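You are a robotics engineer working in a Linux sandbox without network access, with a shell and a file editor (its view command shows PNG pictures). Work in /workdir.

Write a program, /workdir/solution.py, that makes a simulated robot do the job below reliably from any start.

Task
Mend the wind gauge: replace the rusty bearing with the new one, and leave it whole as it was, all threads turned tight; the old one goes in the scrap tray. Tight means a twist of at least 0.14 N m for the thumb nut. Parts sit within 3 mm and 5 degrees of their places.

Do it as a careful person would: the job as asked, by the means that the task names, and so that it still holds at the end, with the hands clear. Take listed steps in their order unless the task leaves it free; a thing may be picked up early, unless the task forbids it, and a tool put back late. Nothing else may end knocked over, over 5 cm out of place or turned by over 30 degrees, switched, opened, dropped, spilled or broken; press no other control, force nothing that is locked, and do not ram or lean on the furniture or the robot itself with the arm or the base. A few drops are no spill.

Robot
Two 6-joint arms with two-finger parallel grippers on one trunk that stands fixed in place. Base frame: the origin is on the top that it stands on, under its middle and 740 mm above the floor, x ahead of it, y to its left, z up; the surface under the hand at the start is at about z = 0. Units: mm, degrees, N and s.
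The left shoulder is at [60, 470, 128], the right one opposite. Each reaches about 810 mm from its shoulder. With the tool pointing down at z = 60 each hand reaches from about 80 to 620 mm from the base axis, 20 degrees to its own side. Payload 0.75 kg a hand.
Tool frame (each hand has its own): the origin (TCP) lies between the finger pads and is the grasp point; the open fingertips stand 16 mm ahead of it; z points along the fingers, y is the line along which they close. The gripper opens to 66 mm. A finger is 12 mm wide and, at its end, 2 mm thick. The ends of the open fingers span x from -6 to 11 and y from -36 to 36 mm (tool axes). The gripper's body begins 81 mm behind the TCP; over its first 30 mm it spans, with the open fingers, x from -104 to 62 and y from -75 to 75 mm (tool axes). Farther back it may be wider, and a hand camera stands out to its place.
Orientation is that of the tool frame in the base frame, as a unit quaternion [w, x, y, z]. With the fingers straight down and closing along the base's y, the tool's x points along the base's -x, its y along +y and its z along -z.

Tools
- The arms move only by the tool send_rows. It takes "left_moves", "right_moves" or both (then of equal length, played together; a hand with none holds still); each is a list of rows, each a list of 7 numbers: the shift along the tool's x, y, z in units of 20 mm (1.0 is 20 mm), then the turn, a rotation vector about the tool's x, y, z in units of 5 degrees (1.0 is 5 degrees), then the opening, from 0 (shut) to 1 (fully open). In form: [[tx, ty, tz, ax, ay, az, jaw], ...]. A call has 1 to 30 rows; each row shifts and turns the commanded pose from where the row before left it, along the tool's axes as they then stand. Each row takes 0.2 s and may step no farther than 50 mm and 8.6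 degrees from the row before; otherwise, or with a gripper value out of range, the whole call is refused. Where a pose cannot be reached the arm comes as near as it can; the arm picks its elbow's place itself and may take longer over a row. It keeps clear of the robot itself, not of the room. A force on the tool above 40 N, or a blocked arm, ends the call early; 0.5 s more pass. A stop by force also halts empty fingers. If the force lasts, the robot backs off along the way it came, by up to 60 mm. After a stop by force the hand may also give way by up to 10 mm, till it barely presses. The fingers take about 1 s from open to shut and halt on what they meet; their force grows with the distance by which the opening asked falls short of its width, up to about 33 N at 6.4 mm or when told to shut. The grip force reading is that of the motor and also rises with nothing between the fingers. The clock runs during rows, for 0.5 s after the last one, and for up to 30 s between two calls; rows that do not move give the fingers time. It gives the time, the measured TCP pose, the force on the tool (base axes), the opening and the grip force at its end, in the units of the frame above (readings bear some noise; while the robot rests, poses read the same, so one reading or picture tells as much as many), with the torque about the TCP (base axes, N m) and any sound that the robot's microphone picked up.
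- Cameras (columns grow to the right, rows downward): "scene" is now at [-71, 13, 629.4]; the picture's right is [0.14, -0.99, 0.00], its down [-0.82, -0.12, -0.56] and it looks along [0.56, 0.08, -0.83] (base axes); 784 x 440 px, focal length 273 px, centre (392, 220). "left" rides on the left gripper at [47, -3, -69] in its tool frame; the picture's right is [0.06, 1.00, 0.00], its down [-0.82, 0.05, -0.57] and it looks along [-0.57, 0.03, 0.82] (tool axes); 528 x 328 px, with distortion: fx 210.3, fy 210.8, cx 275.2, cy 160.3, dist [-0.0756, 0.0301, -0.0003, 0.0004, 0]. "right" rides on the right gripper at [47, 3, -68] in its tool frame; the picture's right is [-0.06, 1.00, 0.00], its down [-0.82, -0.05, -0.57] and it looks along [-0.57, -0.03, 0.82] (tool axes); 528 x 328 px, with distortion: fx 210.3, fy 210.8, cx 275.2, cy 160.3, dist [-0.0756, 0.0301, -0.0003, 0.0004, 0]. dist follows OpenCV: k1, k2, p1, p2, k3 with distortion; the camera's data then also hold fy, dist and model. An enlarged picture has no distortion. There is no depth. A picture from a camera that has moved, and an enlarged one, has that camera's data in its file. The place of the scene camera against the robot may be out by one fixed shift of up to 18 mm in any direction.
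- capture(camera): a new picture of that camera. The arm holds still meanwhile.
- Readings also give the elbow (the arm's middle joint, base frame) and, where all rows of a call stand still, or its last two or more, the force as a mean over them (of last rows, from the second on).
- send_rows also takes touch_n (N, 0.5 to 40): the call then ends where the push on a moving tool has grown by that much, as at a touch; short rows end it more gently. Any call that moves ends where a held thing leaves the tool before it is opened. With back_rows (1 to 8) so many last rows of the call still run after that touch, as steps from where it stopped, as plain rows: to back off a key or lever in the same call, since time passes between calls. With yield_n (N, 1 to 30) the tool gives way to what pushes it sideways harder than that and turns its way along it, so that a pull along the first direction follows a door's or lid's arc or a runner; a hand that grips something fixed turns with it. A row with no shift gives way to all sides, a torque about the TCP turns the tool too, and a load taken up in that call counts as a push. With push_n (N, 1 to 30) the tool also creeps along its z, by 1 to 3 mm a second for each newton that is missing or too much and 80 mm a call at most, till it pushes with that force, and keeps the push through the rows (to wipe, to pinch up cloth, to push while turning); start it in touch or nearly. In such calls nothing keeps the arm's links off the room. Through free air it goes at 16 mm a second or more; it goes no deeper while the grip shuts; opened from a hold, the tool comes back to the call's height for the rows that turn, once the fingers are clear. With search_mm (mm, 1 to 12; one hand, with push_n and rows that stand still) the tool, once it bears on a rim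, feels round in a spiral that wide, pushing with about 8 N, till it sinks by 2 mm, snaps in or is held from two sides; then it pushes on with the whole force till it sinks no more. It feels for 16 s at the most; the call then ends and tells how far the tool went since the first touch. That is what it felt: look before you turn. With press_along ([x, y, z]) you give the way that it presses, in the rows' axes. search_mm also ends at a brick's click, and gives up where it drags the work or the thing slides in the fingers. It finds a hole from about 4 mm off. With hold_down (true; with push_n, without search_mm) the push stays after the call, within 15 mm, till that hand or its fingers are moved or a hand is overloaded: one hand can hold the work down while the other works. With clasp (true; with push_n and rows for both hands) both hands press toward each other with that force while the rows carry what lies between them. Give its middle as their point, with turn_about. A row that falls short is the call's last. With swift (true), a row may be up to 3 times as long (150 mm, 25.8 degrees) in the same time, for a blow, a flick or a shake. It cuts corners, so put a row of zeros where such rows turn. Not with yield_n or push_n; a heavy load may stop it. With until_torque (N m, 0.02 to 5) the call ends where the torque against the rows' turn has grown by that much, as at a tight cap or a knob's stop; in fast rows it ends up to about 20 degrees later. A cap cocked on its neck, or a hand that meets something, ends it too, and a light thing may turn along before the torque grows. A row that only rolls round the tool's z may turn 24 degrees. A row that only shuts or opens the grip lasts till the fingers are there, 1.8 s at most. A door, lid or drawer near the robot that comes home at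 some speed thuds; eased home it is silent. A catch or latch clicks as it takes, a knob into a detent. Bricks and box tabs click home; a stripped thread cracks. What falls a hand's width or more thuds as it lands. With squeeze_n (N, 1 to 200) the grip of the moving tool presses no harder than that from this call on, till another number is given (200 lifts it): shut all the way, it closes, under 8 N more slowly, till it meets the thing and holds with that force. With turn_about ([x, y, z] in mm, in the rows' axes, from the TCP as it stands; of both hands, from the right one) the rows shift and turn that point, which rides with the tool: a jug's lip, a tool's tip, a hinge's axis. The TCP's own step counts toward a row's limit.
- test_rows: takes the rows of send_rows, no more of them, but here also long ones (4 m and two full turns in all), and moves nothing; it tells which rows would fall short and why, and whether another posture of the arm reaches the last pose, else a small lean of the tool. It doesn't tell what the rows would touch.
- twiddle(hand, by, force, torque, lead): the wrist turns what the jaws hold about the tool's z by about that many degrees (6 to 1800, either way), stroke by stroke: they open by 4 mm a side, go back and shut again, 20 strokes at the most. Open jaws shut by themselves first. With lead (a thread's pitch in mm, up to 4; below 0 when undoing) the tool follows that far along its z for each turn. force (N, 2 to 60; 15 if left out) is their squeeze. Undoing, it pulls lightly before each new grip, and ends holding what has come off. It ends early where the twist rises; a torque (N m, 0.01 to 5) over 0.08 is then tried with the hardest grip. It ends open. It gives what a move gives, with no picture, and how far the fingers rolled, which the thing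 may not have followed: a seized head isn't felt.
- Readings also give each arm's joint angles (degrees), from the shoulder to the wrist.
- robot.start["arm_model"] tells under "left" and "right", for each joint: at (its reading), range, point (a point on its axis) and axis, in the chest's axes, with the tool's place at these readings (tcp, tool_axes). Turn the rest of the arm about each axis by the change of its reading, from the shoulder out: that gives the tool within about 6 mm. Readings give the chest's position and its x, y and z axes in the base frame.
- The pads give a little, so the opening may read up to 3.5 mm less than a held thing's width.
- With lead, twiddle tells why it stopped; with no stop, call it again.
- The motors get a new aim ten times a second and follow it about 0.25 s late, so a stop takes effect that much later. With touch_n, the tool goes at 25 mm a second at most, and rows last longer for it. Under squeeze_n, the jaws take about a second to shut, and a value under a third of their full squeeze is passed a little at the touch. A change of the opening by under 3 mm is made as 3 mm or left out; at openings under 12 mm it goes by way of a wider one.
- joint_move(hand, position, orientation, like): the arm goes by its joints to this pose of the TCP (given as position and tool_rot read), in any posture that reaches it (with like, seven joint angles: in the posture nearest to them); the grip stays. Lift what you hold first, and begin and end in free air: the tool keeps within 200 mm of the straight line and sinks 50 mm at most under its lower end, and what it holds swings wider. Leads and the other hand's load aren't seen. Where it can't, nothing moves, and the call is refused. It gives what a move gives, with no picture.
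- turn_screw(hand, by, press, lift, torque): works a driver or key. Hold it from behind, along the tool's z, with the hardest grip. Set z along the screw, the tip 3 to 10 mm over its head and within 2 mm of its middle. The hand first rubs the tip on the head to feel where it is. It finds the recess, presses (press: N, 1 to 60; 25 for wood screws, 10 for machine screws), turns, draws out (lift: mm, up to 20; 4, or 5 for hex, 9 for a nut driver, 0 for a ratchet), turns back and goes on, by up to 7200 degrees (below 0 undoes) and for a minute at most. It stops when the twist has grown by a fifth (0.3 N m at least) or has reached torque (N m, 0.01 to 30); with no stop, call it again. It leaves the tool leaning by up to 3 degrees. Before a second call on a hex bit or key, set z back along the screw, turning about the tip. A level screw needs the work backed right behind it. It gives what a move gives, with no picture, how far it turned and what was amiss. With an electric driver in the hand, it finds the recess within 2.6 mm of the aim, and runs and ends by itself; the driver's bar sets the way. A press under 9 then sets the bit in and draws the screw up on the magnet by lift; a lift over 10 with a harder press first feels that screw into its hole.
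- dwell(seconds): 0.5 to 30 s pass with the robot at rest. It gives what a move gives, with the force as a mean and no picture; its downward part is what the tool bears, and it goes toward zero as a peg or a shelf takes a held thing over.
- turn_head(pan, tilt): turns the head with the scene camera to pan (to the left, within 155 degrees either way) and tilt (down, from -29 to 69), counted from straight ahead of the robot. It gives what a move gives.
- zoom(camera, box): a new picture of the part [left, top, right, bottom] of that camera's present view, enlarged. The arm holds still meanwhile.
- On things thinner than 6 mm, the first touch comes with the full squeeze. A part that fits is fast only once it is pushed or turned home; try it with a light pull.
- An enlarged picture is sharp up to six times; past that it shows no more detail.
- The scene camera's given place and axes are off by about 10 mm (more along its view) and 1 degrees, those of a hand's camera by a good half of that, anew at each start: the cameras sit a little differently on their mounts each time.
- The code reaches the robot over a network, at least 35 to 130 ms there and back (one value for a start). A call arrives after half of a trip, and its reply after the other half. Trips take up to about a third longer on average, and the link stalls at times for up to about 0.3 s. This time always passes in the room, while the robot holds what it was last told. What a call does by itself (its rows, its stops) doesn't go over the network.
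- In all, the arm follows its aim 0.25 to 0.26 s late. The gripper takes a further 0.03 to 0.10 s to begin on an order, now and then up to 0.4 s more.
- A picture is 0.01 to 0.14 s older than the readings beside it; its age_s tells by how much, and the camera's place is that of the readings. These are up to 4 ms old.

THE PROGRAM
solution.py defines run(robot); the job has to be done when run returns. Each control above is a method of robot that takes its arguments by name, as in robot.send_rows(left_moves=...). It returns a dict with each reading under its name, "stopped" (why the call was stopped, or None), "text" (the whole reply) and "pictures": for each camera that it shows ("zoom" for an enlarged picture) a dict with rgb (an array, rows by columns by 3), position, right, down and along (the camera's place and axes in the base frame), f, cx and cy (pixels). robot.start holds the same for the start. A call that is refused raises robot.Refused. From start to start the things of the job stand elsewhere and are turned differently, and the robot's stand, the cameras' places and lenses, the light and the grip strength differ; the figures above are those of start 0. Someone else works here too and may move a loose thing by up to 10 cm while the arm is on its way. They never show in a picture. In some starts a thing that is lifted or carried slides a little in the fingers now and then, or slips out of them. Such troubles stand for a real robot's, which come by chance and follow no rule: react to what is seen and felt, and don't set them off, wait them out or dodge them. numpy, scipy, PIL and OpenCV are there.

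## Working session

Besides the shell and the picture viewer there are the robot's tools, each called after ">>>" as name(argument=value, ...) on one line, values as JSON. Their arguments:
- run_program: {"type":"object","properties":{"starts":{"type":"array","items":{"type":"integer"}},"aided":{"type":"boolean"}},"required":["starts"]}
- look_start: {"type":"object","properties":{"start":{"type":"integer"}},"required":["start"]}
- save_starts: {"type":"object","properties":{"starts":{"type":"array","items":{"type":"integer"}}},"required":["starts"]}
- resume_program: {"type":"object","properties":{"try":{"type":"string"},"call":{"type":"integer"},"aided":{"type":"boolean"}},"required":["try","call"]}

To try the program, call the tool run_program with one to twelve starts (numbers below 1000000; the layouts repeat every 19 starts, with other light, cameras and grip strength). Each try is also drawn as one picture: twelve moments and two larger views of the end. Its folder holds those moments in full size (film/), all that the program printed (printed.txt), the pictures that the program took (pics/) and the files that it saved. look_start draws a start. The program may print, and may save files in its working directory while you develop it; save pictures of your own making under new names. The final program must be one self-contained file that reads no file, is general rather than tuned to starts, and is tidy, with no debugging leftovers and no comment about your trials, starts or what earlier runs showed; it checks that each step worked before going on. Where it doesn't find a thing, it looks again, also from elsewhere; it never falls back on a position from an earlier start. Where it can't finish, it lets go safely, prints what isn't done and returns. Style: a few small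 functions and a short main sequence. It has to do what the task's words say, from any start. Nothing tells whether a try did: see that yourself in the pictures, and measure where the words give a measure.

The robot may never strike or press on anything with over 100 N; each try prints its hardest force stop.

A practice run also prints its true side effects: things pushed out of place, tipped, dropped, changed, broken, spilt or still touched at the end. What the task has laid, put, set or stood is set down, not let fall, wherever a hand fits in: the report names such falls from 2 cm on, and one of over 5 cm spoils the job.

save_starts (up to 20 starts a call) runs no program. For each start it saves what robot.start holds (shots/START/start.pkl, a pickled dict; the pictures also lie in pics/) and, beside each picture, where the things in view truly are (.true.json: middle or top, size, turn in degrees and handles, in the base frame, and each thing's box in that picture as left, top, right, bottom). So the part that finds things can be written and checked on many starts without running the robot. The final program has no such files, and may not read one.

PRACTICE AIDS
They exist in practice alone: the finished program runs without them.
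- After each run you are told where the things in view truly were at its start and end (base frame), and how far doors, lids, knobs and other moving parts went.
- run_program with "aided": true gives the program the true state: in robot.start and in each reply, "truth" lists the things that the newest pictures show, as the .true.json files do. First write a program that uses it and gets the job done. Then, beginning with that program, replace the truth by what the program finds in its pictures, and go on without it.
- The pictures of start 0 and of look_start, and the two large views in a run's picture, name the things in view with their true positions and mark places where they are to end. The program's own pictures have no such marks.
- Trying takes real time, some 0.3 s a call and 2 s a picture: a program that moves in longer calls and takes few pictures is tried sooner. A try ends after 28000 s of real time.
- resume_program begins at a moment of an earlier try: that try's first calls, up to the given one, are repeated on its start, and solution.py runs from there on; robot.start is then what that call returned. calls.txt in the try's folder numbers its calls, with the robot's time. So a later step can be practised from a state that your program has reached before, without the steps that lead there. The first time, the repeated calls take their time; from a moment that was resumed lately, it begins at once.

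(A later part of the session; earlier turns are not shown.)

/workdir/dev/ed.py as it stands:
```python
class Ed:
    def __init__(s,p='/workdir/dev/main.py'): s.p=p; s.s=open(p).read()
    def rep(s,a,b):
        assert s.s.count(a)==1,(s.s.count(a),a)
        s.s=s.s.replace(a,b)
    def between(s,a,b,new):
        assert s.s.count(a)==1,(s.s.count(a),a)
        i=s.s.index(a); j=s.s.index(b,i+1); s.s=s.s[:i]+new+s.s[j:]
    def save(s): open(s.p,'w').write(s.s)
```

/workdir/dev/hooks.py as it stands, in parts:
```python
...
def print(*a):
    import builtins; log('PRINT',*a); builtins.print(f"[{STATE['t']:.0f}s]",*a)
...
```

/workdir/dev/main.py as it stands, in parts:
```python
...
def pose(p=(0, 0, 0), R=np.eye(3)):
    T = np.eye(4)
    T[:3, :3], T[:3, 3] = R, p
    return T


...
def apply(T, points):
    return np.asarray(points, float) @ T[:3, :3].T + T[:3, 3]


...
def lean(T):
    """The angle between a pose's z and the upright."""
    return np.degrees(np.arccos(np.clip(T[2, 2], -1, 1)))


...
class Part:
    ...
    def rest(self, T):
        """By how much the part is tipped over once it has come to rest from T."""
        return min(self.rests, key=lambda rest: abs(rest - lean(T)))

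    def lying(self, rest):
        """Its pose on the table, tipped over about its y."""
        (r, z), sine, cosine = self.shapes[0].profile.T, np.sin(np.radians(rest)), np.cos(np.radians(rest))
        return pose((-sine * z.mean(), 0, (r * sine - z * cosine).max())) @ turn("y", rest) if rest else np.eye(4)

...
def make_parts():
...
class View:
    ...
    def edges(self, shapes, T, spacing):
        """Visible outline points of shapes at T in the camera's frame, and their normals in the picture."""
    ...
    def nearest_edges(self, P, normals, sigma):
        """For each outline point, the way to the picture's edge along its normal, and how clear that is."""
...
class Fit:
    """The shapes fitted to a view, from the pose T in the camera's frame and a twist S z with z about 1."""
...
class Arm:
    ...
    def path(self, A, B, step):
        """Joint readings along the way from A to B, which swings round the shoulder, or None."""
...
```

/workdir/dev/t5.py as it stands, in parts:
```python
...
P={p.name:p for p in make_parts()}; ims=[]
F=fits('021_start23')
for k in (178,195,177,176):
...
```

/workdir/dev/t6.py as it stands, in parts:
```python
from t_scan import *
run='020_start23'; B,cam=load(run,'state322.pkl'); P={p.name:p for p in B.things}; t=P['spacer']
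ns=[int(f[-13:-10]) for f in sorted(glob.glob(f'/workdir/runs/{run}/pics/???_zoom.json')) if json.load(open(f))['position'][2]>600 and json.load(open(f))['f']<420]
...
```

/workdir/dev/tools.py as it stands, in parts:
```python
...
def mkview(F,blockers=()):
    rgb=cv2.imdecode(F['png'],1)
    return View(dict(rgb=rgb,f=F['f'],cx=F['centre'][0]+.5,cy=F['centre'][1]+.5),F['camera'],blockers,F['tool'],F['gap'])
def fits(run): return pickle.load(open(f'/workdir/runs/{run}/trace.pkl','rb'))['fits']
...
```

View /workdir/pics/m.png

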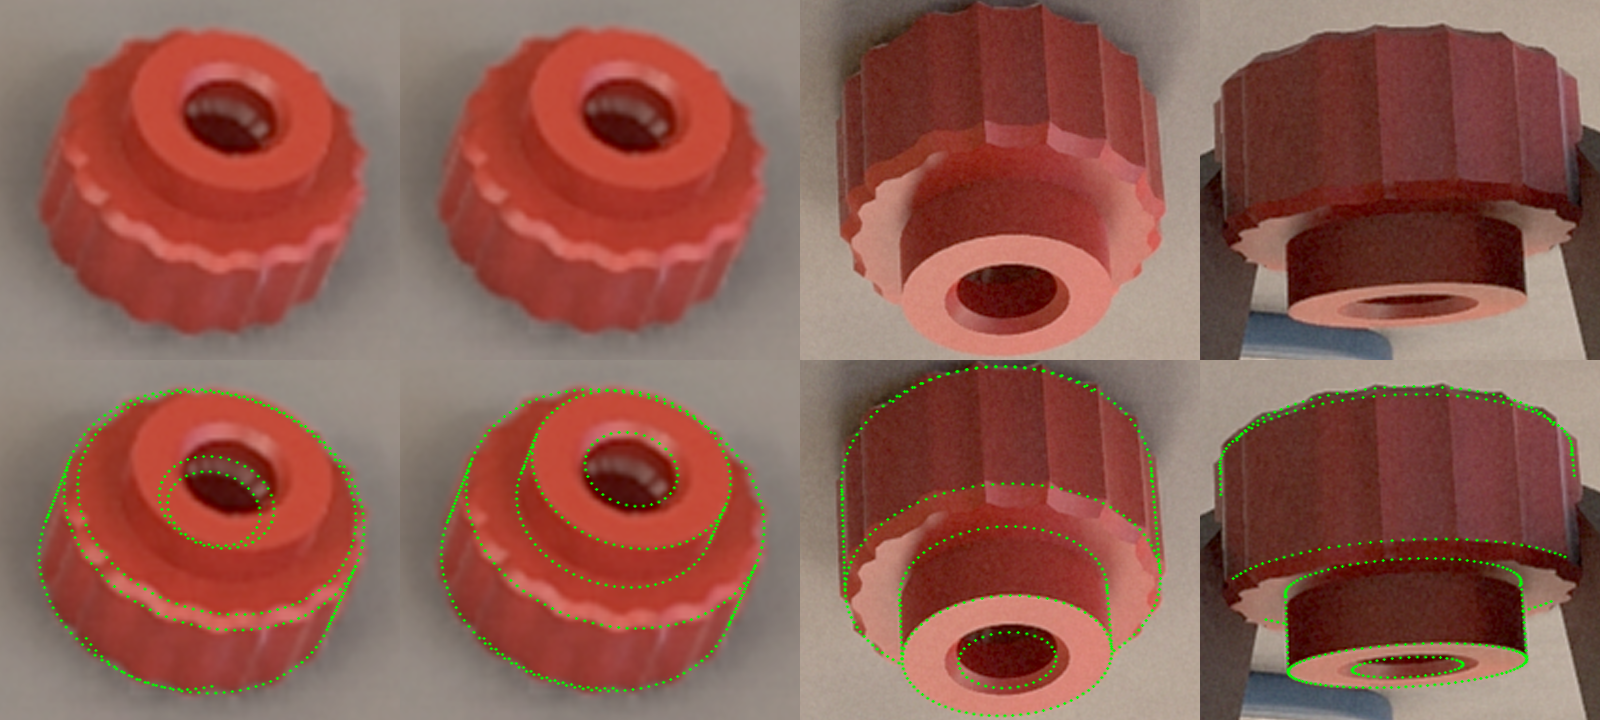

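```bash
cd /workdir; python3 - <<'EOF'
import sys; sys.path.insert(0,'dev')
from ed import Ed
e=Ed()
e.rep('[(4.2, 0), (9, 0), (9, 6), (13.6, 6), (13.6, 16), (12.6, 17), (5.2, 17), (4.2, 16)])','[(5.2, 0), (9, 0), (9, 6), (12.6, 6), (13.6, 7), (13.6, 16), (12.6, 17), (5.2, 17), (4.2, 16), (4.2, 1)])')
e.save()
EOF
cd dev; cat > t7.py <<'EOF'
from tools import *
P={p.name:p for p in make_parts()}
def both(f,p):
    v=mkview(f); W=f['camera']@f['pose']; mid=apply(W,(0,0,8.5))*[1,1,0]; out=[]
    for r in (0,180):
        g=pose(mid)@p.lying(r); ax=g[:3,:3].T; S=np.zeros((6,4)); S[:3,:3]=ax*[6,6,2]; S[3:,3]=ax[:,2]*0.1
        ft=Fit(v,p.shapes,inv(v.camera)@g,S); Pp,N=v.edges(p.shapes,ft.pose,4); miss,clear=v.nearest_edges(Pp,N,1)
        out.append(f'{r}: q{ft.quality:.2f} n{len(Pp)} fine{np.mean(clear*np.exp(-(miss/(0.25*v.f/Pp[:,2]))**2)):.2f} z{(v.camera@ft.pose)[2,3]-g[2,3]:.1f}')
    return out
F=fits('021_start23')
for k in (178,177): print('down',k,both(F[k],P['nut']))
for r in ('021_start23','021_start26','019_start19','020_start28','018_start25'):
    for f in fits(r):
        W=f['camera']@f['pose']
        if f['name']=='red' and f['S'].shape[1]==4 and f['tool'] is not None and norm(f['pose'][:3,3])<150 and W[2,3]<3 and lean(W)<1 and f['q']>0.5 and f['k']<150: print('up',r,f['k'],round(f['q'],2),both(f,P['nut']))
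F=fits('020_start23'); n=0
for f in F:
    W=f['camera']@f['pose']
    if f['name']=='yellow' and f['S'].shape[1]==4 and f['q']>0.8 and W[2,3]<25 and (lean(W)<1 or lean(W)>179) and n<9: n+=1; print('hood',round(lean(W)),f['tool'] is None,both(f,P['hood']))
EOF
python3 t7.py
```

```text
down 178 ['0: q0.68 n211 fine0.44 z0.4', '180: q0.66 n265 fine0.43 z0.7']
down 177 ['0: q0.52 n401 fine0.43 z-1.2', '180: q0.59 n522 fine0.50 z1.8']
up 021_start23 33 0.6 ['0: q0.65 n361 fine0.50 z0.4', '180: q0.23 n543 fine0.19 z0.5']
up 021_start23 39 0.57 ['0: q0.62 n294 fine0.49 z0.2', '180: q0.24 n437 fine0.20 z0.5']
up 021_start23 40 0.58 ['0: q0.61 n384 fine0.49 z-0.0', '180: q0.25 n579 fine0.20 z0.3']
up 021_start23 47 0.62 ['0: q0.61 n358 fine0.47 z1.1', '180: q0.20 n535 fine0.16 z0.3']
up 021_start23 49 0.58 ['0: q0.64 n401 fine0.49 z-0.3', '180: q0.25 n596 fine0.19 z0.4']
up 021_start26 37 0.59 ['0: q0.60 n364 fine0.48 z0.3', '180: q0.25 n542 fine0.21 z0.0']
up 019_start19 33 0.62 ['0: q0.61 n365 fine0.47 z0.1', '180: q0.28 n548 fine0.20 z0.4']
up 019_start19 65 0.66 ['0: q0.04 n59 fine0.02 z0.1', '180: q0.04 n62 fine0.02 z-0.0']
up 019_start19 126 0.63 ['0: q0.65 n294 fine0.48 z0.2', '180: q0.26 n437 fine0.20 z0.1']
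up 019_start19 127 0.61 ['0: q0.61 n396 fine0.48 z0.1', '180: q0.27 n584 fine0.21 z-0.1']
up 020_start28 33 0.61 ['0: q0.59 n363 fine0.47 z0.5', '180: q0.24 n543 fine0.18 z-0.0']
up 020_start28 63 0.51 ['0: q0.02 n102 fine0.01 z0.4', '180: q0.02 n135 fine0.01 z-0.0']
up 020_start28 142 0.58 ['0: q0.52 n297 fine0.43 z0.3', '180: q0.16 n446 fine0.14 z-0.0']
up 020_start28 143 0.62 ['0: q0.61 n398 fine0.46 z0.2', '180: q0.25 n587 fine0.20 z0.6']
up 018_start25 25 0.6 ['0: q0.61 n351 fine0.48 z0.0', '180: q0.24 n524 fine0.18 z0.6']
up 018_start25 128 0.62 ['0: q0.62 n388 fine0.50 z0.4', '180: q0.23 n580 fine0.18 z0.6']
hood 0 False ['0: q0.88 n270 fine0.85 z0.5', '180: q0.81 n239 fine0.77 z-5.4']
hood 0 False ['0: q0.90 n253 fine0.87 z0.5', '180: q0.83 n236 fine0.78 z-5.4']
hood 0 False ['0: q0.94 n283 fine0.88 z0.4', '180: q0.82 n245 fine0.78 z-5.5']
hood 0 False ['0: q0.92 n271 fine0.86 z-1.2', '180: q0.82 n245 fine0.75 z-7.1']
hood 0 False ['0: q0.90 n250 fine0.84 z-1.1', '180: q0.83 n234 fine0.77 z-7.0']
hood 0 False ['0: q0.93 n283 fine0.87 z-1.6', '180: q0.83 n245 fine0.77 z-7.5']
hood 0 False ['0: q0.91 n269 fine0.84 z-1.2', '180: q0.79 n243 fine0.73 z-7.1']
hood 0 False ['0: q0.96 n261 fine0.88 z1.1', '180: q0.84 n222 fine0.74 z-4.8']
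hood 0 False ['0: q0.89 n284 fine0.83 z1.3', '180: q0.79 n247 fine0.72 z-4.7']
```

```bash
cd /workdir/dev; cat > t8.py <<'EOF'
from tools import *
import itertools
P={p.name:p for p in make_parts()}; N={'yellow':'hood','red':'nut','white':'spacer'}
for r in ('020_start23','021_start23'):
  for call,G in itertools.groupby(fits(r),key=lambda f:f['call']):
    G=list(G)
    if len(G)<9 or G[0]['name'] not in N or max(f['q'] for f in G)<0.5: continue
    p=P[N[G[0]['name']]]; best={}
    for f in G:
        if f['q']<0.4: continue
        n=len(mkview(f).edges(p.shapes,f['pose'],4)[0]); rest=p.rest(f['camera']@f['pose']); best[rest]=max(best.get(rest,(0,0)),(round(n*(f['q']-0.4)),round(float(f['q']),2)))
    print(r,call,p.name,best)
EOF
python3 t8.py
```

```text
020_start23 319 spacer {90: (73, 0.88)}
020_start23 398 spacer {0: (89, 0.91), 90: (32, 0.57)}
020_start23 474 hood {90: (77, 0.84)}
020_start23 505 hood {0: (35, 0.59), 159: (5, 0.43), 180: (79, 0.89)}
020_start23 541 hood {0: (33, 0.59), 180: (79, 0.89)}
020_start23 571 hood {0: (39, 0.64), 90: (10, 0.47), 159: (0, 0.4), 180: (71, 0.89)}
020_start23 605 hood {0: (43, 0.64), 159: (4, 0.43), 180: (81, 0.9)}
020_start23 635 hood {0: (42, 0.65), 90: (15, 0.49), 180: (72, 0.89)}
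020_start23 650 hood {0: (29, 0.58), 90: (7, 0.45), 180: (71, 0.89)}
020_start23 681 hood {0: (38, 0.63), 90: (11, 0.47), 180: (72, 0.89)}
020_start23 716 hood {0: (32, 0.58), 90: (1, 0.41), 159: (1, 0.4), 180: (77, 0.89)}
020_start23 745 hood {0: (37, 0.6), 159: (5, 0.43), 180: (84, 0.91)}
020_start23 778 hood {0: (41, 0.65), 90: (10, 0.47), 180: (70, 0.88)}
020_start23 808 hood {0: (34, 0.59), 159: (3, 0.42), 180: (77, 0.88)}
020_start23 842 hood {0: (36, 0.6), 159: (2, 0.41), 180: (80, 0.89)}
021_start23 208 nut {90: (65, 0.69)}
021_start23 258 nut {0: (79, 0.77), 52.5: (27, 0.53), 90: (1, 0.41), 180: (97, 0.76)}
021_start23 296 hood {0: (101, 0.94), 90: (8, 0.45), 159: (3, 0.42), 180: (74, 0.84)}
```

```bash
cd /workdir && ls && ls dev && wc -l dev/main.py && cat dev/build.sh
```

```text
__pycache__
dev
pics
runs
shots
solution.py
start0
__pycache__
a3.py
a3b.py
a4.py
a5.py
a6.py
a7.py
a8.py
aid.py
ba.py
ba2.py
ba4.pkl
build.sh
c1.txt
c2.txt
col.py
cover.py
e1.py
e2.py
e3.py
e4.py
e5.py
e6.py
e7.py
ed.py
fing.py
geo.py
hooks.py
kin.py
layouts.pkl
lib0.py
main.py
main_v1.py
main_v2.py
main_v3.py
mont.py
moved.py
p1.py
p2.py
p3.py
plot.py
qstat.py
res4.pkl
sim_plan.py
t1.py
t2.py
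t3.py
t4.py
t5.py
t6.py
t7.py
t8.py
t_leaf.py
t_scan.py
t_tip.py
tools.py
vis0.py
1330 dev/main.py
#!/bin/bash
cd /workdir; cat dev/main.py "$@" dev/hooks.py > solution.py; python3 -m py_compile solution.py && date
```

```bash
cd /workdir && sed -n 1,460p dev/main.py
```

```text
"""Mend the wind gauge: strip the mast, swap the bearing, build the gauge up again.

The motors' readings are some millimetres and degrees off, so each hand takes its true
pose from its camera, by fitting the outlines of the gauge and its parts to the picture.
Lengths are in mm, poses are 4 x 4 matrices in the base frame.
"""
import copy

import cv2
import numpy as np
from numpy.linalg import inv, norm
from scipy.spatial import cKDTree
from scipy.spatial.transform import Rotation


class Trouble(Exception):
    """A step did not work."""


def need(condition, trouble):
    if not condition:
        raise Trouble(trouble)


# ---------------------------------------------------------------- geometry

def pose(p=(0, 0, 0), R=np.eye(3)):
    T = np.eye(4)
    T[:3, :3], T[:3, 3] = R, p
    return T


def rotation(vector):
    return cv2.Rodrigues(np.array(vector, float))[0]


def turn(axis, degrees):
    return pose(R=rotation(np.radians(degrees) * np.eye(3)["xyz".index(axis)]))


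def up(height):
    return pose((0, 0, height))


def apply(T, points):
    return np.asarray(points, float) @ T[:3, :3].T + T[:3, 3]


def nudge(T, twist):
    """T shifted and turned by a twist in its own axes."""
    return T @ pose(twist[:3], rotation(twist[3:]))


def twist_between(A, B):
    D = inv(A) @ B
    return np.r_[D[:3, 3], Rotation.from_matrix(D[:3, :3]).as_rotvec()]


def wrap(degrees, period=360):
    return (degrees + period / 2) % period - period / 2


def heading(vector):
    return np.degrees(np.arctan2(vector[1], vector[0]))


def lean(T):
    """The angle between a pose's z and the upright."""
    return np.degrees(np.arccos(np.clip(T[2, 2], -1, 1)))


def upright(T):
    return pose(T[:3, 3]) @ turn("z", heading(T[:2, 1]) - 90)


def apart(A, B, lever):
    """How far two poses differ, their turn counted at a lever."""
    return norm(twist_between(A, B) * np.repeat([1, lever], 3))


# ---------------------------------------------------------------- shapes

class Solid:
    """A solid of revolution about its frame's z, from an (r, z) profile."""

    def __init__(self, colour, profile, frame=np.eye(4)):
        self.colour, self.profile, self.frame = colour, np.array(profile, float), frame
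        self.low = self.profile.min(0) - 1
        cells = np.rint((self.profile - self.low) * 5).astype(np.int32)
        grid = cv2.fillPoly(np.zeros(cells.max(0)[::-1] + 6, np.uint8), [cells], 1)
        self.grid = cv2.erode(grid, np.ones((3, 3), np.uint8)) > 0

    def in_profile(self, across, z):
        rows, columns = (np.rint((v - low) * 5).astype(int) for v, low in zip((z, across), self.low[::-1]))
        return self.grid[np.clip(rows, 0, len(self.grid) - 1), np.clip(columns, 0, self.grid.shape[1] - 1)]

    def contains(self, P):
        return self.in_profile(np.hypot(P[..., 0], P[..., 1]), P[..., 2])

    def outline(self, eye, step):
        """Points and directions on the rims, and on the flanks as seen from the eye."""
        pieces = []
        for (r, z), (r1, z1) in zip(self.profile, np.roll(self.profile, -1, 0)):
            if r > 0:
                pieces.append(circle(up(z), r, step))
            if z1 - z > 1 and r + r1 > 0:
                graze = (r + (r1 - r) / (z1 - z) * (eye[2] - z)) / (norm(eye[:2]) + 1e-6)
                for side in (1, -1) if abs(graze) < 1 else ():
                    t = np.arctan2(eye[1], eye[0]) + side * np.arccos(graze)
                    pieces.append(line((r * np.cos(t), r * np.sin(t), z), (r1 * np.cos(t), r1 * np.sin(t), z1), step))
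        return np.vstack(pieces)

    def skin(self, count):
        """Points spread over the surface."""
        rng = np.random.default_rng(0)
        a, b = self.profile, np.roll(self.profile, -1, 0)
        area = norm(b - a, axis=1) * (a[:, 0] + b[:, 0])
        i = rng.choice(len(a), count, p=area / area.sum())
        r, z = (a[i] + (b - a)[i] * rng.uniform(0.1, 0.9, (count, 1))).T
        t = rng.uniform(0, 2 * np.pi, count)
        return np.c_[r * np.cos(t), r * np.sin(t), z]


class Cup(Solid):
    """A half ball, open toward its frame's -z."""

    def __init__(self, colour, radius, frame):
        arc = np.radians(np.arange(0, 91, 10))
        super().__init__(colour, np.vstack([(0, 0), radius * np.c_[np.cos(arc), np.sin(arc)]]), frame)
        self.radius = radius

    def outline(self, eye, step):
        sine = min(self.radius / norm(eye), 1)
        toward = turn("z", heading(eye)) @ turn("y", heading((eye[2], norm(eye[:2]))))
        dome = circle(toward @ up(self.radius * sine), self.radius * np.sqrt(1 - sine ** 2), step)
        return np.vstack([circle(np.eye(4), self.radius, step), dome[dome[:, 2] > 0]])


class Slab(Solid):
    """A flat piece: an (x, z) profile with a thickness along y."""

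    def __init__(self, colour, profile, thickness, frame=np.eye(4)):
        super().__init__(colour, profile, frame)
        self.half = thickness / 2

    def contains(self, P):
        return self.in_profile(P[..., 0], P[..., 2]) & (np.abs(P[..., 1]) < self.half - 0.2)

    def outline(self, eye, step):
        corners = [*self.profile, self.profile[0]]
        return np.vstack([Wire([(x, y, z) for x, z in corners]).outline(eye, step) for y in (-self.half, self.half)])

    def skin(self, count):
        rng = np.random.default_rng(0)
        x, z = rng.uniform(self.profile.min(0), self.profile.max(0), (5 * count, 2)).T
        return np.c_[x, rng.choice([-self.half, self.half], 5 * count), z][self.in_profile(x, z)][:count]


class Wire:
    """The edges of a thin or dark thing, as a chain of corners."""
    colour, frame = None, np.eye(4)

    def __init__(self, corners):
        self.corners = np.array(corners, float)

    def contains(self, P):
        return np.zeros(P.shape[:-1], bool)

    def outline(self, eye, step):
        return np.vstack([line(a, b, step) for a, b in zip(self.corners, self.corners[1:])])

    def skin(self, count):
        return self.outline(None, 1500 / count)[:, :3]


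def line(a, b, step):
    a, b = np.array(a), np.array(b)
    count = max(2, int(1.5 * norm(b - a) / step))
    k = (np.arange(count)[:, None] + 0.5) / count
    return np.c_[a + k * (b - a), np.tile((b - a) / norm(b - a), (count, 1))]


def circle(T, radius, step):
    t = np.linspace(0, 2 * np.pi, int(np.clip(6.3 * radius / step, 12, 120)), endpoint=False)
    return np.c_[apply(T, radius * np.c_[np.cos(t), np.sin(t), 0 * t]), np.c_[-np.sin(t), np.cos(t)] @ T[:3, :2].T]


def placed(shapes, T):
    """Copies of the shapes, moved by T."""
    shapes = [copy.copy(shape) for shape in shapes]
    for shape in shapes:
        shape.frame = T @ shape.frame
    return shapes


def cloud(shapes, T, count=200):
    return np.vstack([apply(T @ shape.frame, shape.skin(count)) for shape in shapes])


def ring(colour, radius, height):
    return Solid(colour, [(BORE + 1, 0), (radius - 1, 0), (radius, 1), (radius, height - 1),
                          (radius - 1, height), (BORE + 1, height), (BORE, height - 1), (BORE, 1)])


def bar(colour, start, end, bottom, top, thickness, frame=np.eye(4)):
    return Slab(colour, [(start, bottom), (end, bottom), (end, top), (start, top)], thickness, frame)


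def rotor_arm(angle):
    return [Cup("black", 20.9, turn("z", angle) @ pose((66.7, 2.3, 20.2)) @ turn("x", -90)),
            bar("black", 15, 47, 15.4, 22, 4.4, turn("z", angle) @ pose((0, 5.2, 0)))]


def fingers(gap):
    edge = np.array([(12.5, 12.6, -9), (7.6, 1.55, 16), (7.6, 0, 16), (-2.6, 0, 16), (-10.9, 2.2, -9)])
    return [Wire((edge + [0, gap / 2, 0]) * [1, side, 1]) for side in (1, -1)]


def in_fingers(P, gap):
    x, y, back = P[..., 0], np.abs(P[..., 1]) - gap / 2, 17 - P[..., 2]
    return (back > 0) & (y > -0.7) & (y < 2.5 + 0.5 * back) & (x > -3.5 - 0.35 * back) & (x < 8.5 + 0.25 * back)


class Part:
    """A thing of the job. Its frame has the origin under its middle and z along its bore."""

    def __init__(self, name, shapes, seat=0, width=0, grip=0, tilts=(), rests=(0,), period=None, yaws=range(0, 360, 10)):
        self.name, self.shapes, self.seat, self.rests, self.period = name, shapes, seat, rests, period
        self.width, self.grip, self.tilts, self.yaws = width, grip, tilts, yaws
        self.pose, self.heading = None, 0

    def rest(self, T):
        """By how much the part is tipped over once it has come to rest from T."""
        return min(self.rests, key=lambda rest: abs(rest - lean(T)))

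    def lying(self, rest):
        """Its pose on the table, tipped over about its y."""
        (r, z), sine, cosine = self.shapes[0].profile.T, np.sin(np.radians(rest)), np.cos(np.radians(rest))
        return pose((-sine * z.mean(), 0, (r * sine - z * cosine).max())) @ turn("y", rest) if rest else np.eye(4)

    def tumbled(self):
        """The ways in which it may lie."""
        return [turn("z", angle) @ self.lying(rest) for rest in self.rests for angle in range(0, 360 if rest % 180 else 1, 45)]


BORE, SHOULDER, THREAD_TOP, MAST_TOP = 5.4, 184, 192, 196


def make_parts():
    base = [Solid("blue", [(0, 0), (80, 0), (80, 6), (76, 10), (69.4, 10), (69.4, 9), (24, 9), (24, 10),
                           (14, 23.5), (14, 60), (0, 60)]),
            Solid("white", [(24, 9), (69.4, 9), (69.4, 10), (24, 10)]),
            Solid("steel", [(0, 60), (5, 60), (5, 183), (3.9, 184.1), (3.9, 194.8), (2.8, MAST_TOP), (0, MAST_TOP)])]
    seal = Solid("seal", [(8.6, 13), (15, 13), (15, 14.05), (8.6, 14.05)])
    vane = [ring("orange", 16, 24), bar("orange", 15, 68, 6.5, 15, 7.3), bar("orange", -70, -15, 6.5, 15, 7.3),
            Solid("brass", [(0, 68.3), (8.9, 68.3), (8.9, 79.7), (0.5, 105.5), (0, 105.5)], up(11) @ turn("y", 90)),
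            Slab("orange", [(-52.5, 15), (-85.5, 45.8), (-117.6, 45.8), (-104, 3), (-60, 3)], 2.8)]
    rotor = [ring("black", 16, 24)] + rotor_arm(0) + rotor_arm(120) + rotor_arm(240)
    hood = Solid("yellow", [(BORE, 0), (22, 0), (22, 10), (BORE + 1, 16), (BORE, 15)])
    nut = Solid("red", [(5.2, 0), (9, 0), (9, 6), (12.6, 6), (13.6, 7), (13.6, 16), (12.6, 17), (5.2, 17), (4.2, 16), (4.2, 1)])
    tray = [bar("red", -62, 62, -47, 47, 4, up(2) @ turn("x", 90))]
    tray += [bar("red", -half, half, 0, 30, 3, turn("z", angle) @ pose((0, out, 0)))
             for angle, half, out in ((0, 65, 48.5), (90, 50, 63.5), (180, 65, 48.5), (270, 50, 63.5))]
    return [Part("base", base),
            Part("tray", tray, period=180),
            Part("new bearing", [ring("steel", 17.5, 14), seal], 60, 35, 3, (30, 35, 40), (0, 90)),
            Part("rusty bearing", [ring("rust", 17.5, 14)], 60, 35, 3, (30, 35, 40), (0, 90)),
            Part("vane", vane, 74, 32, 6, (30, 35, 40), period=360),
            Part("spacer", [ring("white", 11, 32)], 98, 22, 14, (15, 25, 35), (0, 90)),
            Part("bush", [ring("brass", 15, 12)], 130, 30, 2.5, (15, 25, 35), (0, 90)),
            Part("rotor", rotor, 142, 32, 4, (20, 10), period=120, yaws=[y for y in range(-10, 350, 10) if (y + 10) % 120 < 50]),
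            Part("hood", [hood], 166, 44, 2.5, (10, 20, 30), (0, 90, 159, 180)),
            Part("nut", [nut], 184, 28, 3, (0,), (0, 52.5, 90, 180))]


# ---------------------------------------------------------------- seeing

# Mean and deviation of log(R/G), log(B/G) and log brightness, against the table's grey.
COLOURS = {
    "blue": ((-0.32, 0.22, -0.38), (0.15, 0.13, 0.45)),
    "seal": ((-0.38, 0.43, -0.3), (0.17, 0.15, 0.45)),
    "white": ((0.03, -0.04, 0.4), (0.08, 0.1, 0.19)),
    "rust": ((0.44, -0.18, -0.65), (0.17, 0.15, 0.45)),
    "orange": ((0.63, -0.62, -0.3), (0.17, 0.3, 0.5)),
    "brass": ((0.22, -0.72, -0.5), (0.13, 0.35, 0.5)),
    "yellow": ((0.22, -1.25, -0.25), (0.1, 0.35, 0.5)),
    "red": ((1.08, -0.14, -0.57), (0.27, 0.17, 0.5)),
    "black": ((0.02, 0.02, -0.95), (0.12, 0.15, 0.3)),
}
RAY_STEPS = np.cumsum(np.minimum(0.5 * 1.13 ** np.arange(60), 4))


class View:
    """A picture without distortion, with its camera's pose and what may stand in the way."""

    def __init__(self, picture, camera, blockers=(), tool=None, gap=0):
        self.rgb, self.f = picture["rgb"], picture["f"]
        self.centre = np.array([picture["cx"], picture["cy"]]) - 0.5
        self.size = np.array(self.rgb.shape[1::-1])
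        self.camera, self.blockers, self.tool, self.gap = camera, list(blockers), tool, gap
        self.image = cv2.GaussianBlur(self.rgb.astype(np.float32), (0, 0), 0.7)
        log = np.log(self.image + 10)
        tint = np.dstack([log[..., 0] - log[..., 1], log[..., 2] - log[..., 1], log.mean(2)])
        grey = (np.abs(tint[..., 0] - 0.1) < 0.15) & (np.abs(tint[..., 1] + 0.06) < 0.15) & (np.abs(tint[..., 2] - 4.7) < 0.5)
        self.tint = tint - (np.median(tint[grey], 0) if grey.mean() > 0.03 else np.float32([0.1, -0.06, 4.8]))

    def project(self, P):
        """Pixels of points given in the camera's frame."""
        return self.centre + self.f * P[..., :2] / np.maximum(P[..., 2:], 1)

    def at(self, image, places):
        """The values of an image of this view at a grid of places in the base frame."""
        return sample(image, self.project(apply(inv(self.camera), places)))[..., 0]

    def likeness(self, colour):
        mean, deviation = np.float32(COLOURS[colour])
        return 1 / (1 + ((((self.tint - mean) / deviation) ** 2).sum(2) / 4) ** 2)

    def visible(self, P, own):
        pixels = self.project(P)
        seen = (P[:, 2] > 5) & (pixels > 4).all(1) & (pixels < self.size - 5).all(1)
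        distance = norm(P[seen], axis=1)[:, None]
        rays = (P[seen] / distance)[:, None]
        way = rays * np.maximum(distance - RAY_STEPS, 15)[..., None]
        hidden = np.zeros(len(rays), bool)
        if self.tool is not None:
            close = rays * np.minimum(np.arange(20, 110, 2), distance - 0.5)[..., None]
            hidden, way = in_fingers(apply(inv(self.tool), close), self.gap).any(1), np.hstack([way, close[:, ::2]])
        for shape, T in own + [(s, inv(self.camera) @ T) for shapes, T in self.blockers for s in shapes]:
            hidden |= shape.contains(apply(inv(T @ shape.frame), way)).any(1)
        seen[seen] = ~hidden
        return seen

    def edges(self, shapes, T, spacing):
        """Visible outline points of shapes at T in the camera's frame, and their normals in the picture."""
        found = []
        for shape in shapes:
            F = T @ shape.frame
            outline = shape.outline(inv(F)[:3, 3], spacing * norm(F[:3, 3]) / self.f)
            found.append(np.c_[apply(F, outline[:, :3]), outline[:, 3:] @ F[:3, :3].T])
        found = np.vstack(found)
        P, D = np.hsplit(found[self.visible(found[:, :3], [(s, T) for s in shapes])], 2)
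        tangents = self.project(P + 0.01 * D) - self.project(P)
        return P, tangents[:, ::-1] * [1, -1] / (norm(tangents, axis=1, keepdims=True) + 1e-12)

    def patches(self, shapes, T):
        """Visible surface points of the coloured shapes, and their colours."""
        shapes_with_colour = [s for s in shapes if s.colour in COLOURS]
        P = np.vstack([np.zeros((0, 3))] + [apply(T @ s.frame, s.skin(120)) for s in shapes_with_colour])
        colours = np.repeat([s.colour for s in shapes_with_colour], 120)
        seen = self.visible(P, [(s, T) for s in shapes])
        return P[seen], colours[seen]

    def nearest_edges(self, P, normals, sigma):
        """For each outline point, the way to the picture's edge along its normal, and how clear that is."""
        s = np.arange(-np.ceil(2.5 * sigma + 2), np.ceil(2.5 * sigma + 2) + 0.1, 0.5)
        across = self.project(P)[:, None] + s[:, None] * normals[:, None]
        colour = sum(sample(self.image, across + k * (normals[:, None, ::-1] * [1, -1])) for k in range(-2, 3)) / 5
        slope = norm(colour[:, 2:] - colour[:, :-2], axis=2)
        before, here, after = slope[:, :-2], slope[:, 1:-1], slope[:, 2:]
        clear = (here >= before) * (here > after) * here ** 2 / (here ** 2 + 25)
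        best = np.arange(len(P)), np.argmax(clear * np.exp(-0.5 * (s[2:-2] / sigma) ** 2), 1)
        offset = 0.25 * (before - after)[best] / np.minimum((before - 2 * here + after)[best], -1e-6)
        return s[2:-2][best[1]] + np.clip(offset, -0.25, 0.25), clear[best]


def sample(image, pixels):
    values = cv2.remap(image, pixels.astype(np.float32), None, cv2.INTER_LINEAR)
    return values.reshape(*pixels.shape[:2], -1)


def search(view, shapes, T, S):
    """Coarse search for the z that lays the shapes, at T nudged by S z, on their edges and colours."""
    rng = np.random.default_rng(0)
    P, normals = view.edges(shapes, T, 7)
    patches, colours = view.patches(shapes, T)
    if len(P) < 12:
        return np.zeros(S.shape[1])
    gx, gy = (cv2.Sobel(view.image, -1, *order) / 8 for order in ((1, 0), (0, 1)))
    grain = np.dstack([(gx * gx - gy * gy).sum(2), 2 * (gx * gy).sum(2)])
    grain /= norm(grain, axis=2, keepdims=True) + 25
    wanted = np.c_[normals[:, 0] ** 2 - normals[:, 1] ** 2, 2 * normals[:, 0] * normals[:, 1]]
    maps = {colour: view.likeness(colour) for colour in set(colours)}
    local = apply(inv(T), np.vstack([P, patches]))
    mean, cov = np.zeros(S.shape[1]), np.eye(S.shape[1])
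    for _ in range(8):
        Z = rng.multivariate_normal(mean, cov, 700)
        twists = Z @ S.T
        moved = local @ Rotation.from_rotvec(twists[:, 3:]).as_matrix().transpose(0, 2, 1) + twists[:, None, :3]
        pixels = view.project(apply(T, moved))
        blur = np.clip(0.25 * np.median(pixels.std(0)), 1, 6)
        score = (sample(cv2.GaussianBlur(grain, (0, 0), blur), pixels[:, :len(P)]) * wanted).sum(2).mean(1) * blur ** 0.5
        for colour, likeness in maps.items():
            spots = pixels[:, len(P):][:, colours == colour]
            score += sample(cv2.GaussianBlur(likeness, (0, 0), blur), spots).sum((1, 2)) / len(patches)
        best = Z[np.argsort(0.005 * (Z ** 2).sum(1) - score)[:50]]
        mean, cov = best.mean(0), 0.85 * np.cov(best.T) + 0.15 * cov
    return mean


class Fit:
    """The shapes fitted to a view, from the pose T in the camera's frame and a twist S z with z about 1."""

    def __init__(self, view, shapes, T, S):
        z = search(view, shapes, T, S)
        z = z + search(view, shapes, nudge(T, S @ z), 0.25 * S) * 0.25
        self.quality = self.colour = 0
        for sigma in (3, 2, 1.5, 1, 1):
            self.pose = nudge(T, S @ z)
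            P, normals = view.edges(shapes, self.pose, 4)
            if len(P) < 12:
                return
            miss, clear = view.nearest_edges(P, normals, sigma)
            slopes = view.f * np.c_[normals, -(normals * P[:, :2]).sum(1) / P[:, 2]] / P[:, 2:] @ self.pose[:3, :3]
            J = np.c_[slopes, np.cross(apply(inv(self.pose), P), slopes)] @ S
            trust = clear * min(1, 60 / len(P)) / ((0.5 * sigma) ** 2 + (0.2 * view.f / P[:, 2]) ** 2)
            step = np.zeros(len(z))
            for _ in range(6):
                weighted = J.T * trust / (1 + (2 * (miss - J @ step) / sigma) ** 2) ** 2
                self.cov = inv(weighted @ J + np.eye(len(z)))
                step = self.cov @ (weighted @ miss - z)
            z = z + step
        self.z, self.pose = z, nudge(T, S @ z)
        self.quality = np.mean(clear * (np.abs(miss - J @ step) < np.maximum(1.2, 0.3 * view.f / P[:, 2])))
        patches, colours = view.patches(shapes, self.pose)
        self.colour = sum(sample(view.likeness(c), view.project(patches[colours == c])[None]).sum()
                          for c in set(colours)) / len(colours) if len(colours) else 1

    def good(self, quality=0.4):
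        return self.quality > quality and self.colour > (0.05 if self.quality > 0.65 else 0.2)


def grid(xs, ys):
    return np.stack(np.meshgrid(xs, ys, [0.0]), -1)[:, :, 0]


def likely_poses(view, shapes, ways, places, known=()):
    """Where on a grid of places the shapes, in one of these ways, stand out by their colours from the known bodies."""
    middle, scores, weight = places.mean((0, 1)), [], np.ones(view.size[::-1], np.float32)
    for points in known:
        pixels = np.clip(view.project(apply(inv(view.camera), points)), -5000, 5000)
        cv2.fillConvexPoly(weight, cv2.convexHull(pixels.astype(np.int32)), 0.25)
    weight = cv2.erode(weight, np.ones((5, 5)))
    maps = {shape.colour: weight * view.likeness(shape.colour) for shape in shapes if shape.colour in COLOURS}
    for way in ways:
        P, colours = view.patches(shapes, inv(view.camera) @ pose(middle) @ way)
        spots = list(zip(apply(view.camera, P) - middle, colours))[::len(P) // 60 + 1]
        score = sum((view.at(maps[colour], places + spot) / len(spots) for spot, colour in spots), 0 * places[..., 0])
        scores.append(score - 0.7 * cv2.GaussianBlur(score, (0, 0), 5))
    best, which = np.max(scores, 0), np.argmax(scores, 0)
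    peaks = zip(*np.nonzero((best == cv2.dilate(best, np.ones((7, 7)))) & (best > 0.04)))
    return [pose(places[peak]) @ ways[which[peak]] for peak in sorted(peaks, key=lambda peak: -best[peak])]


def find_leaflet(view):
    """Points on the standing leaflet, from the line where its white face meets the table."""
    places = grid(np.arange(100, 720, 3), np.arange(-520, 780, 3))
    white = cv2.morphologyEx(np.uint8(view.at(view.tint[..., 2], places) > 0.27), cv2.MORPH_CLOSE, np.ones((3, 3)))
    patches = cv2.findContours(white, cv2.RETR_EXTERNAL, cv2.CHAIN_APPROX_SIMPLE)[0]
    need(patches, "the leaflet isn't seen")
```

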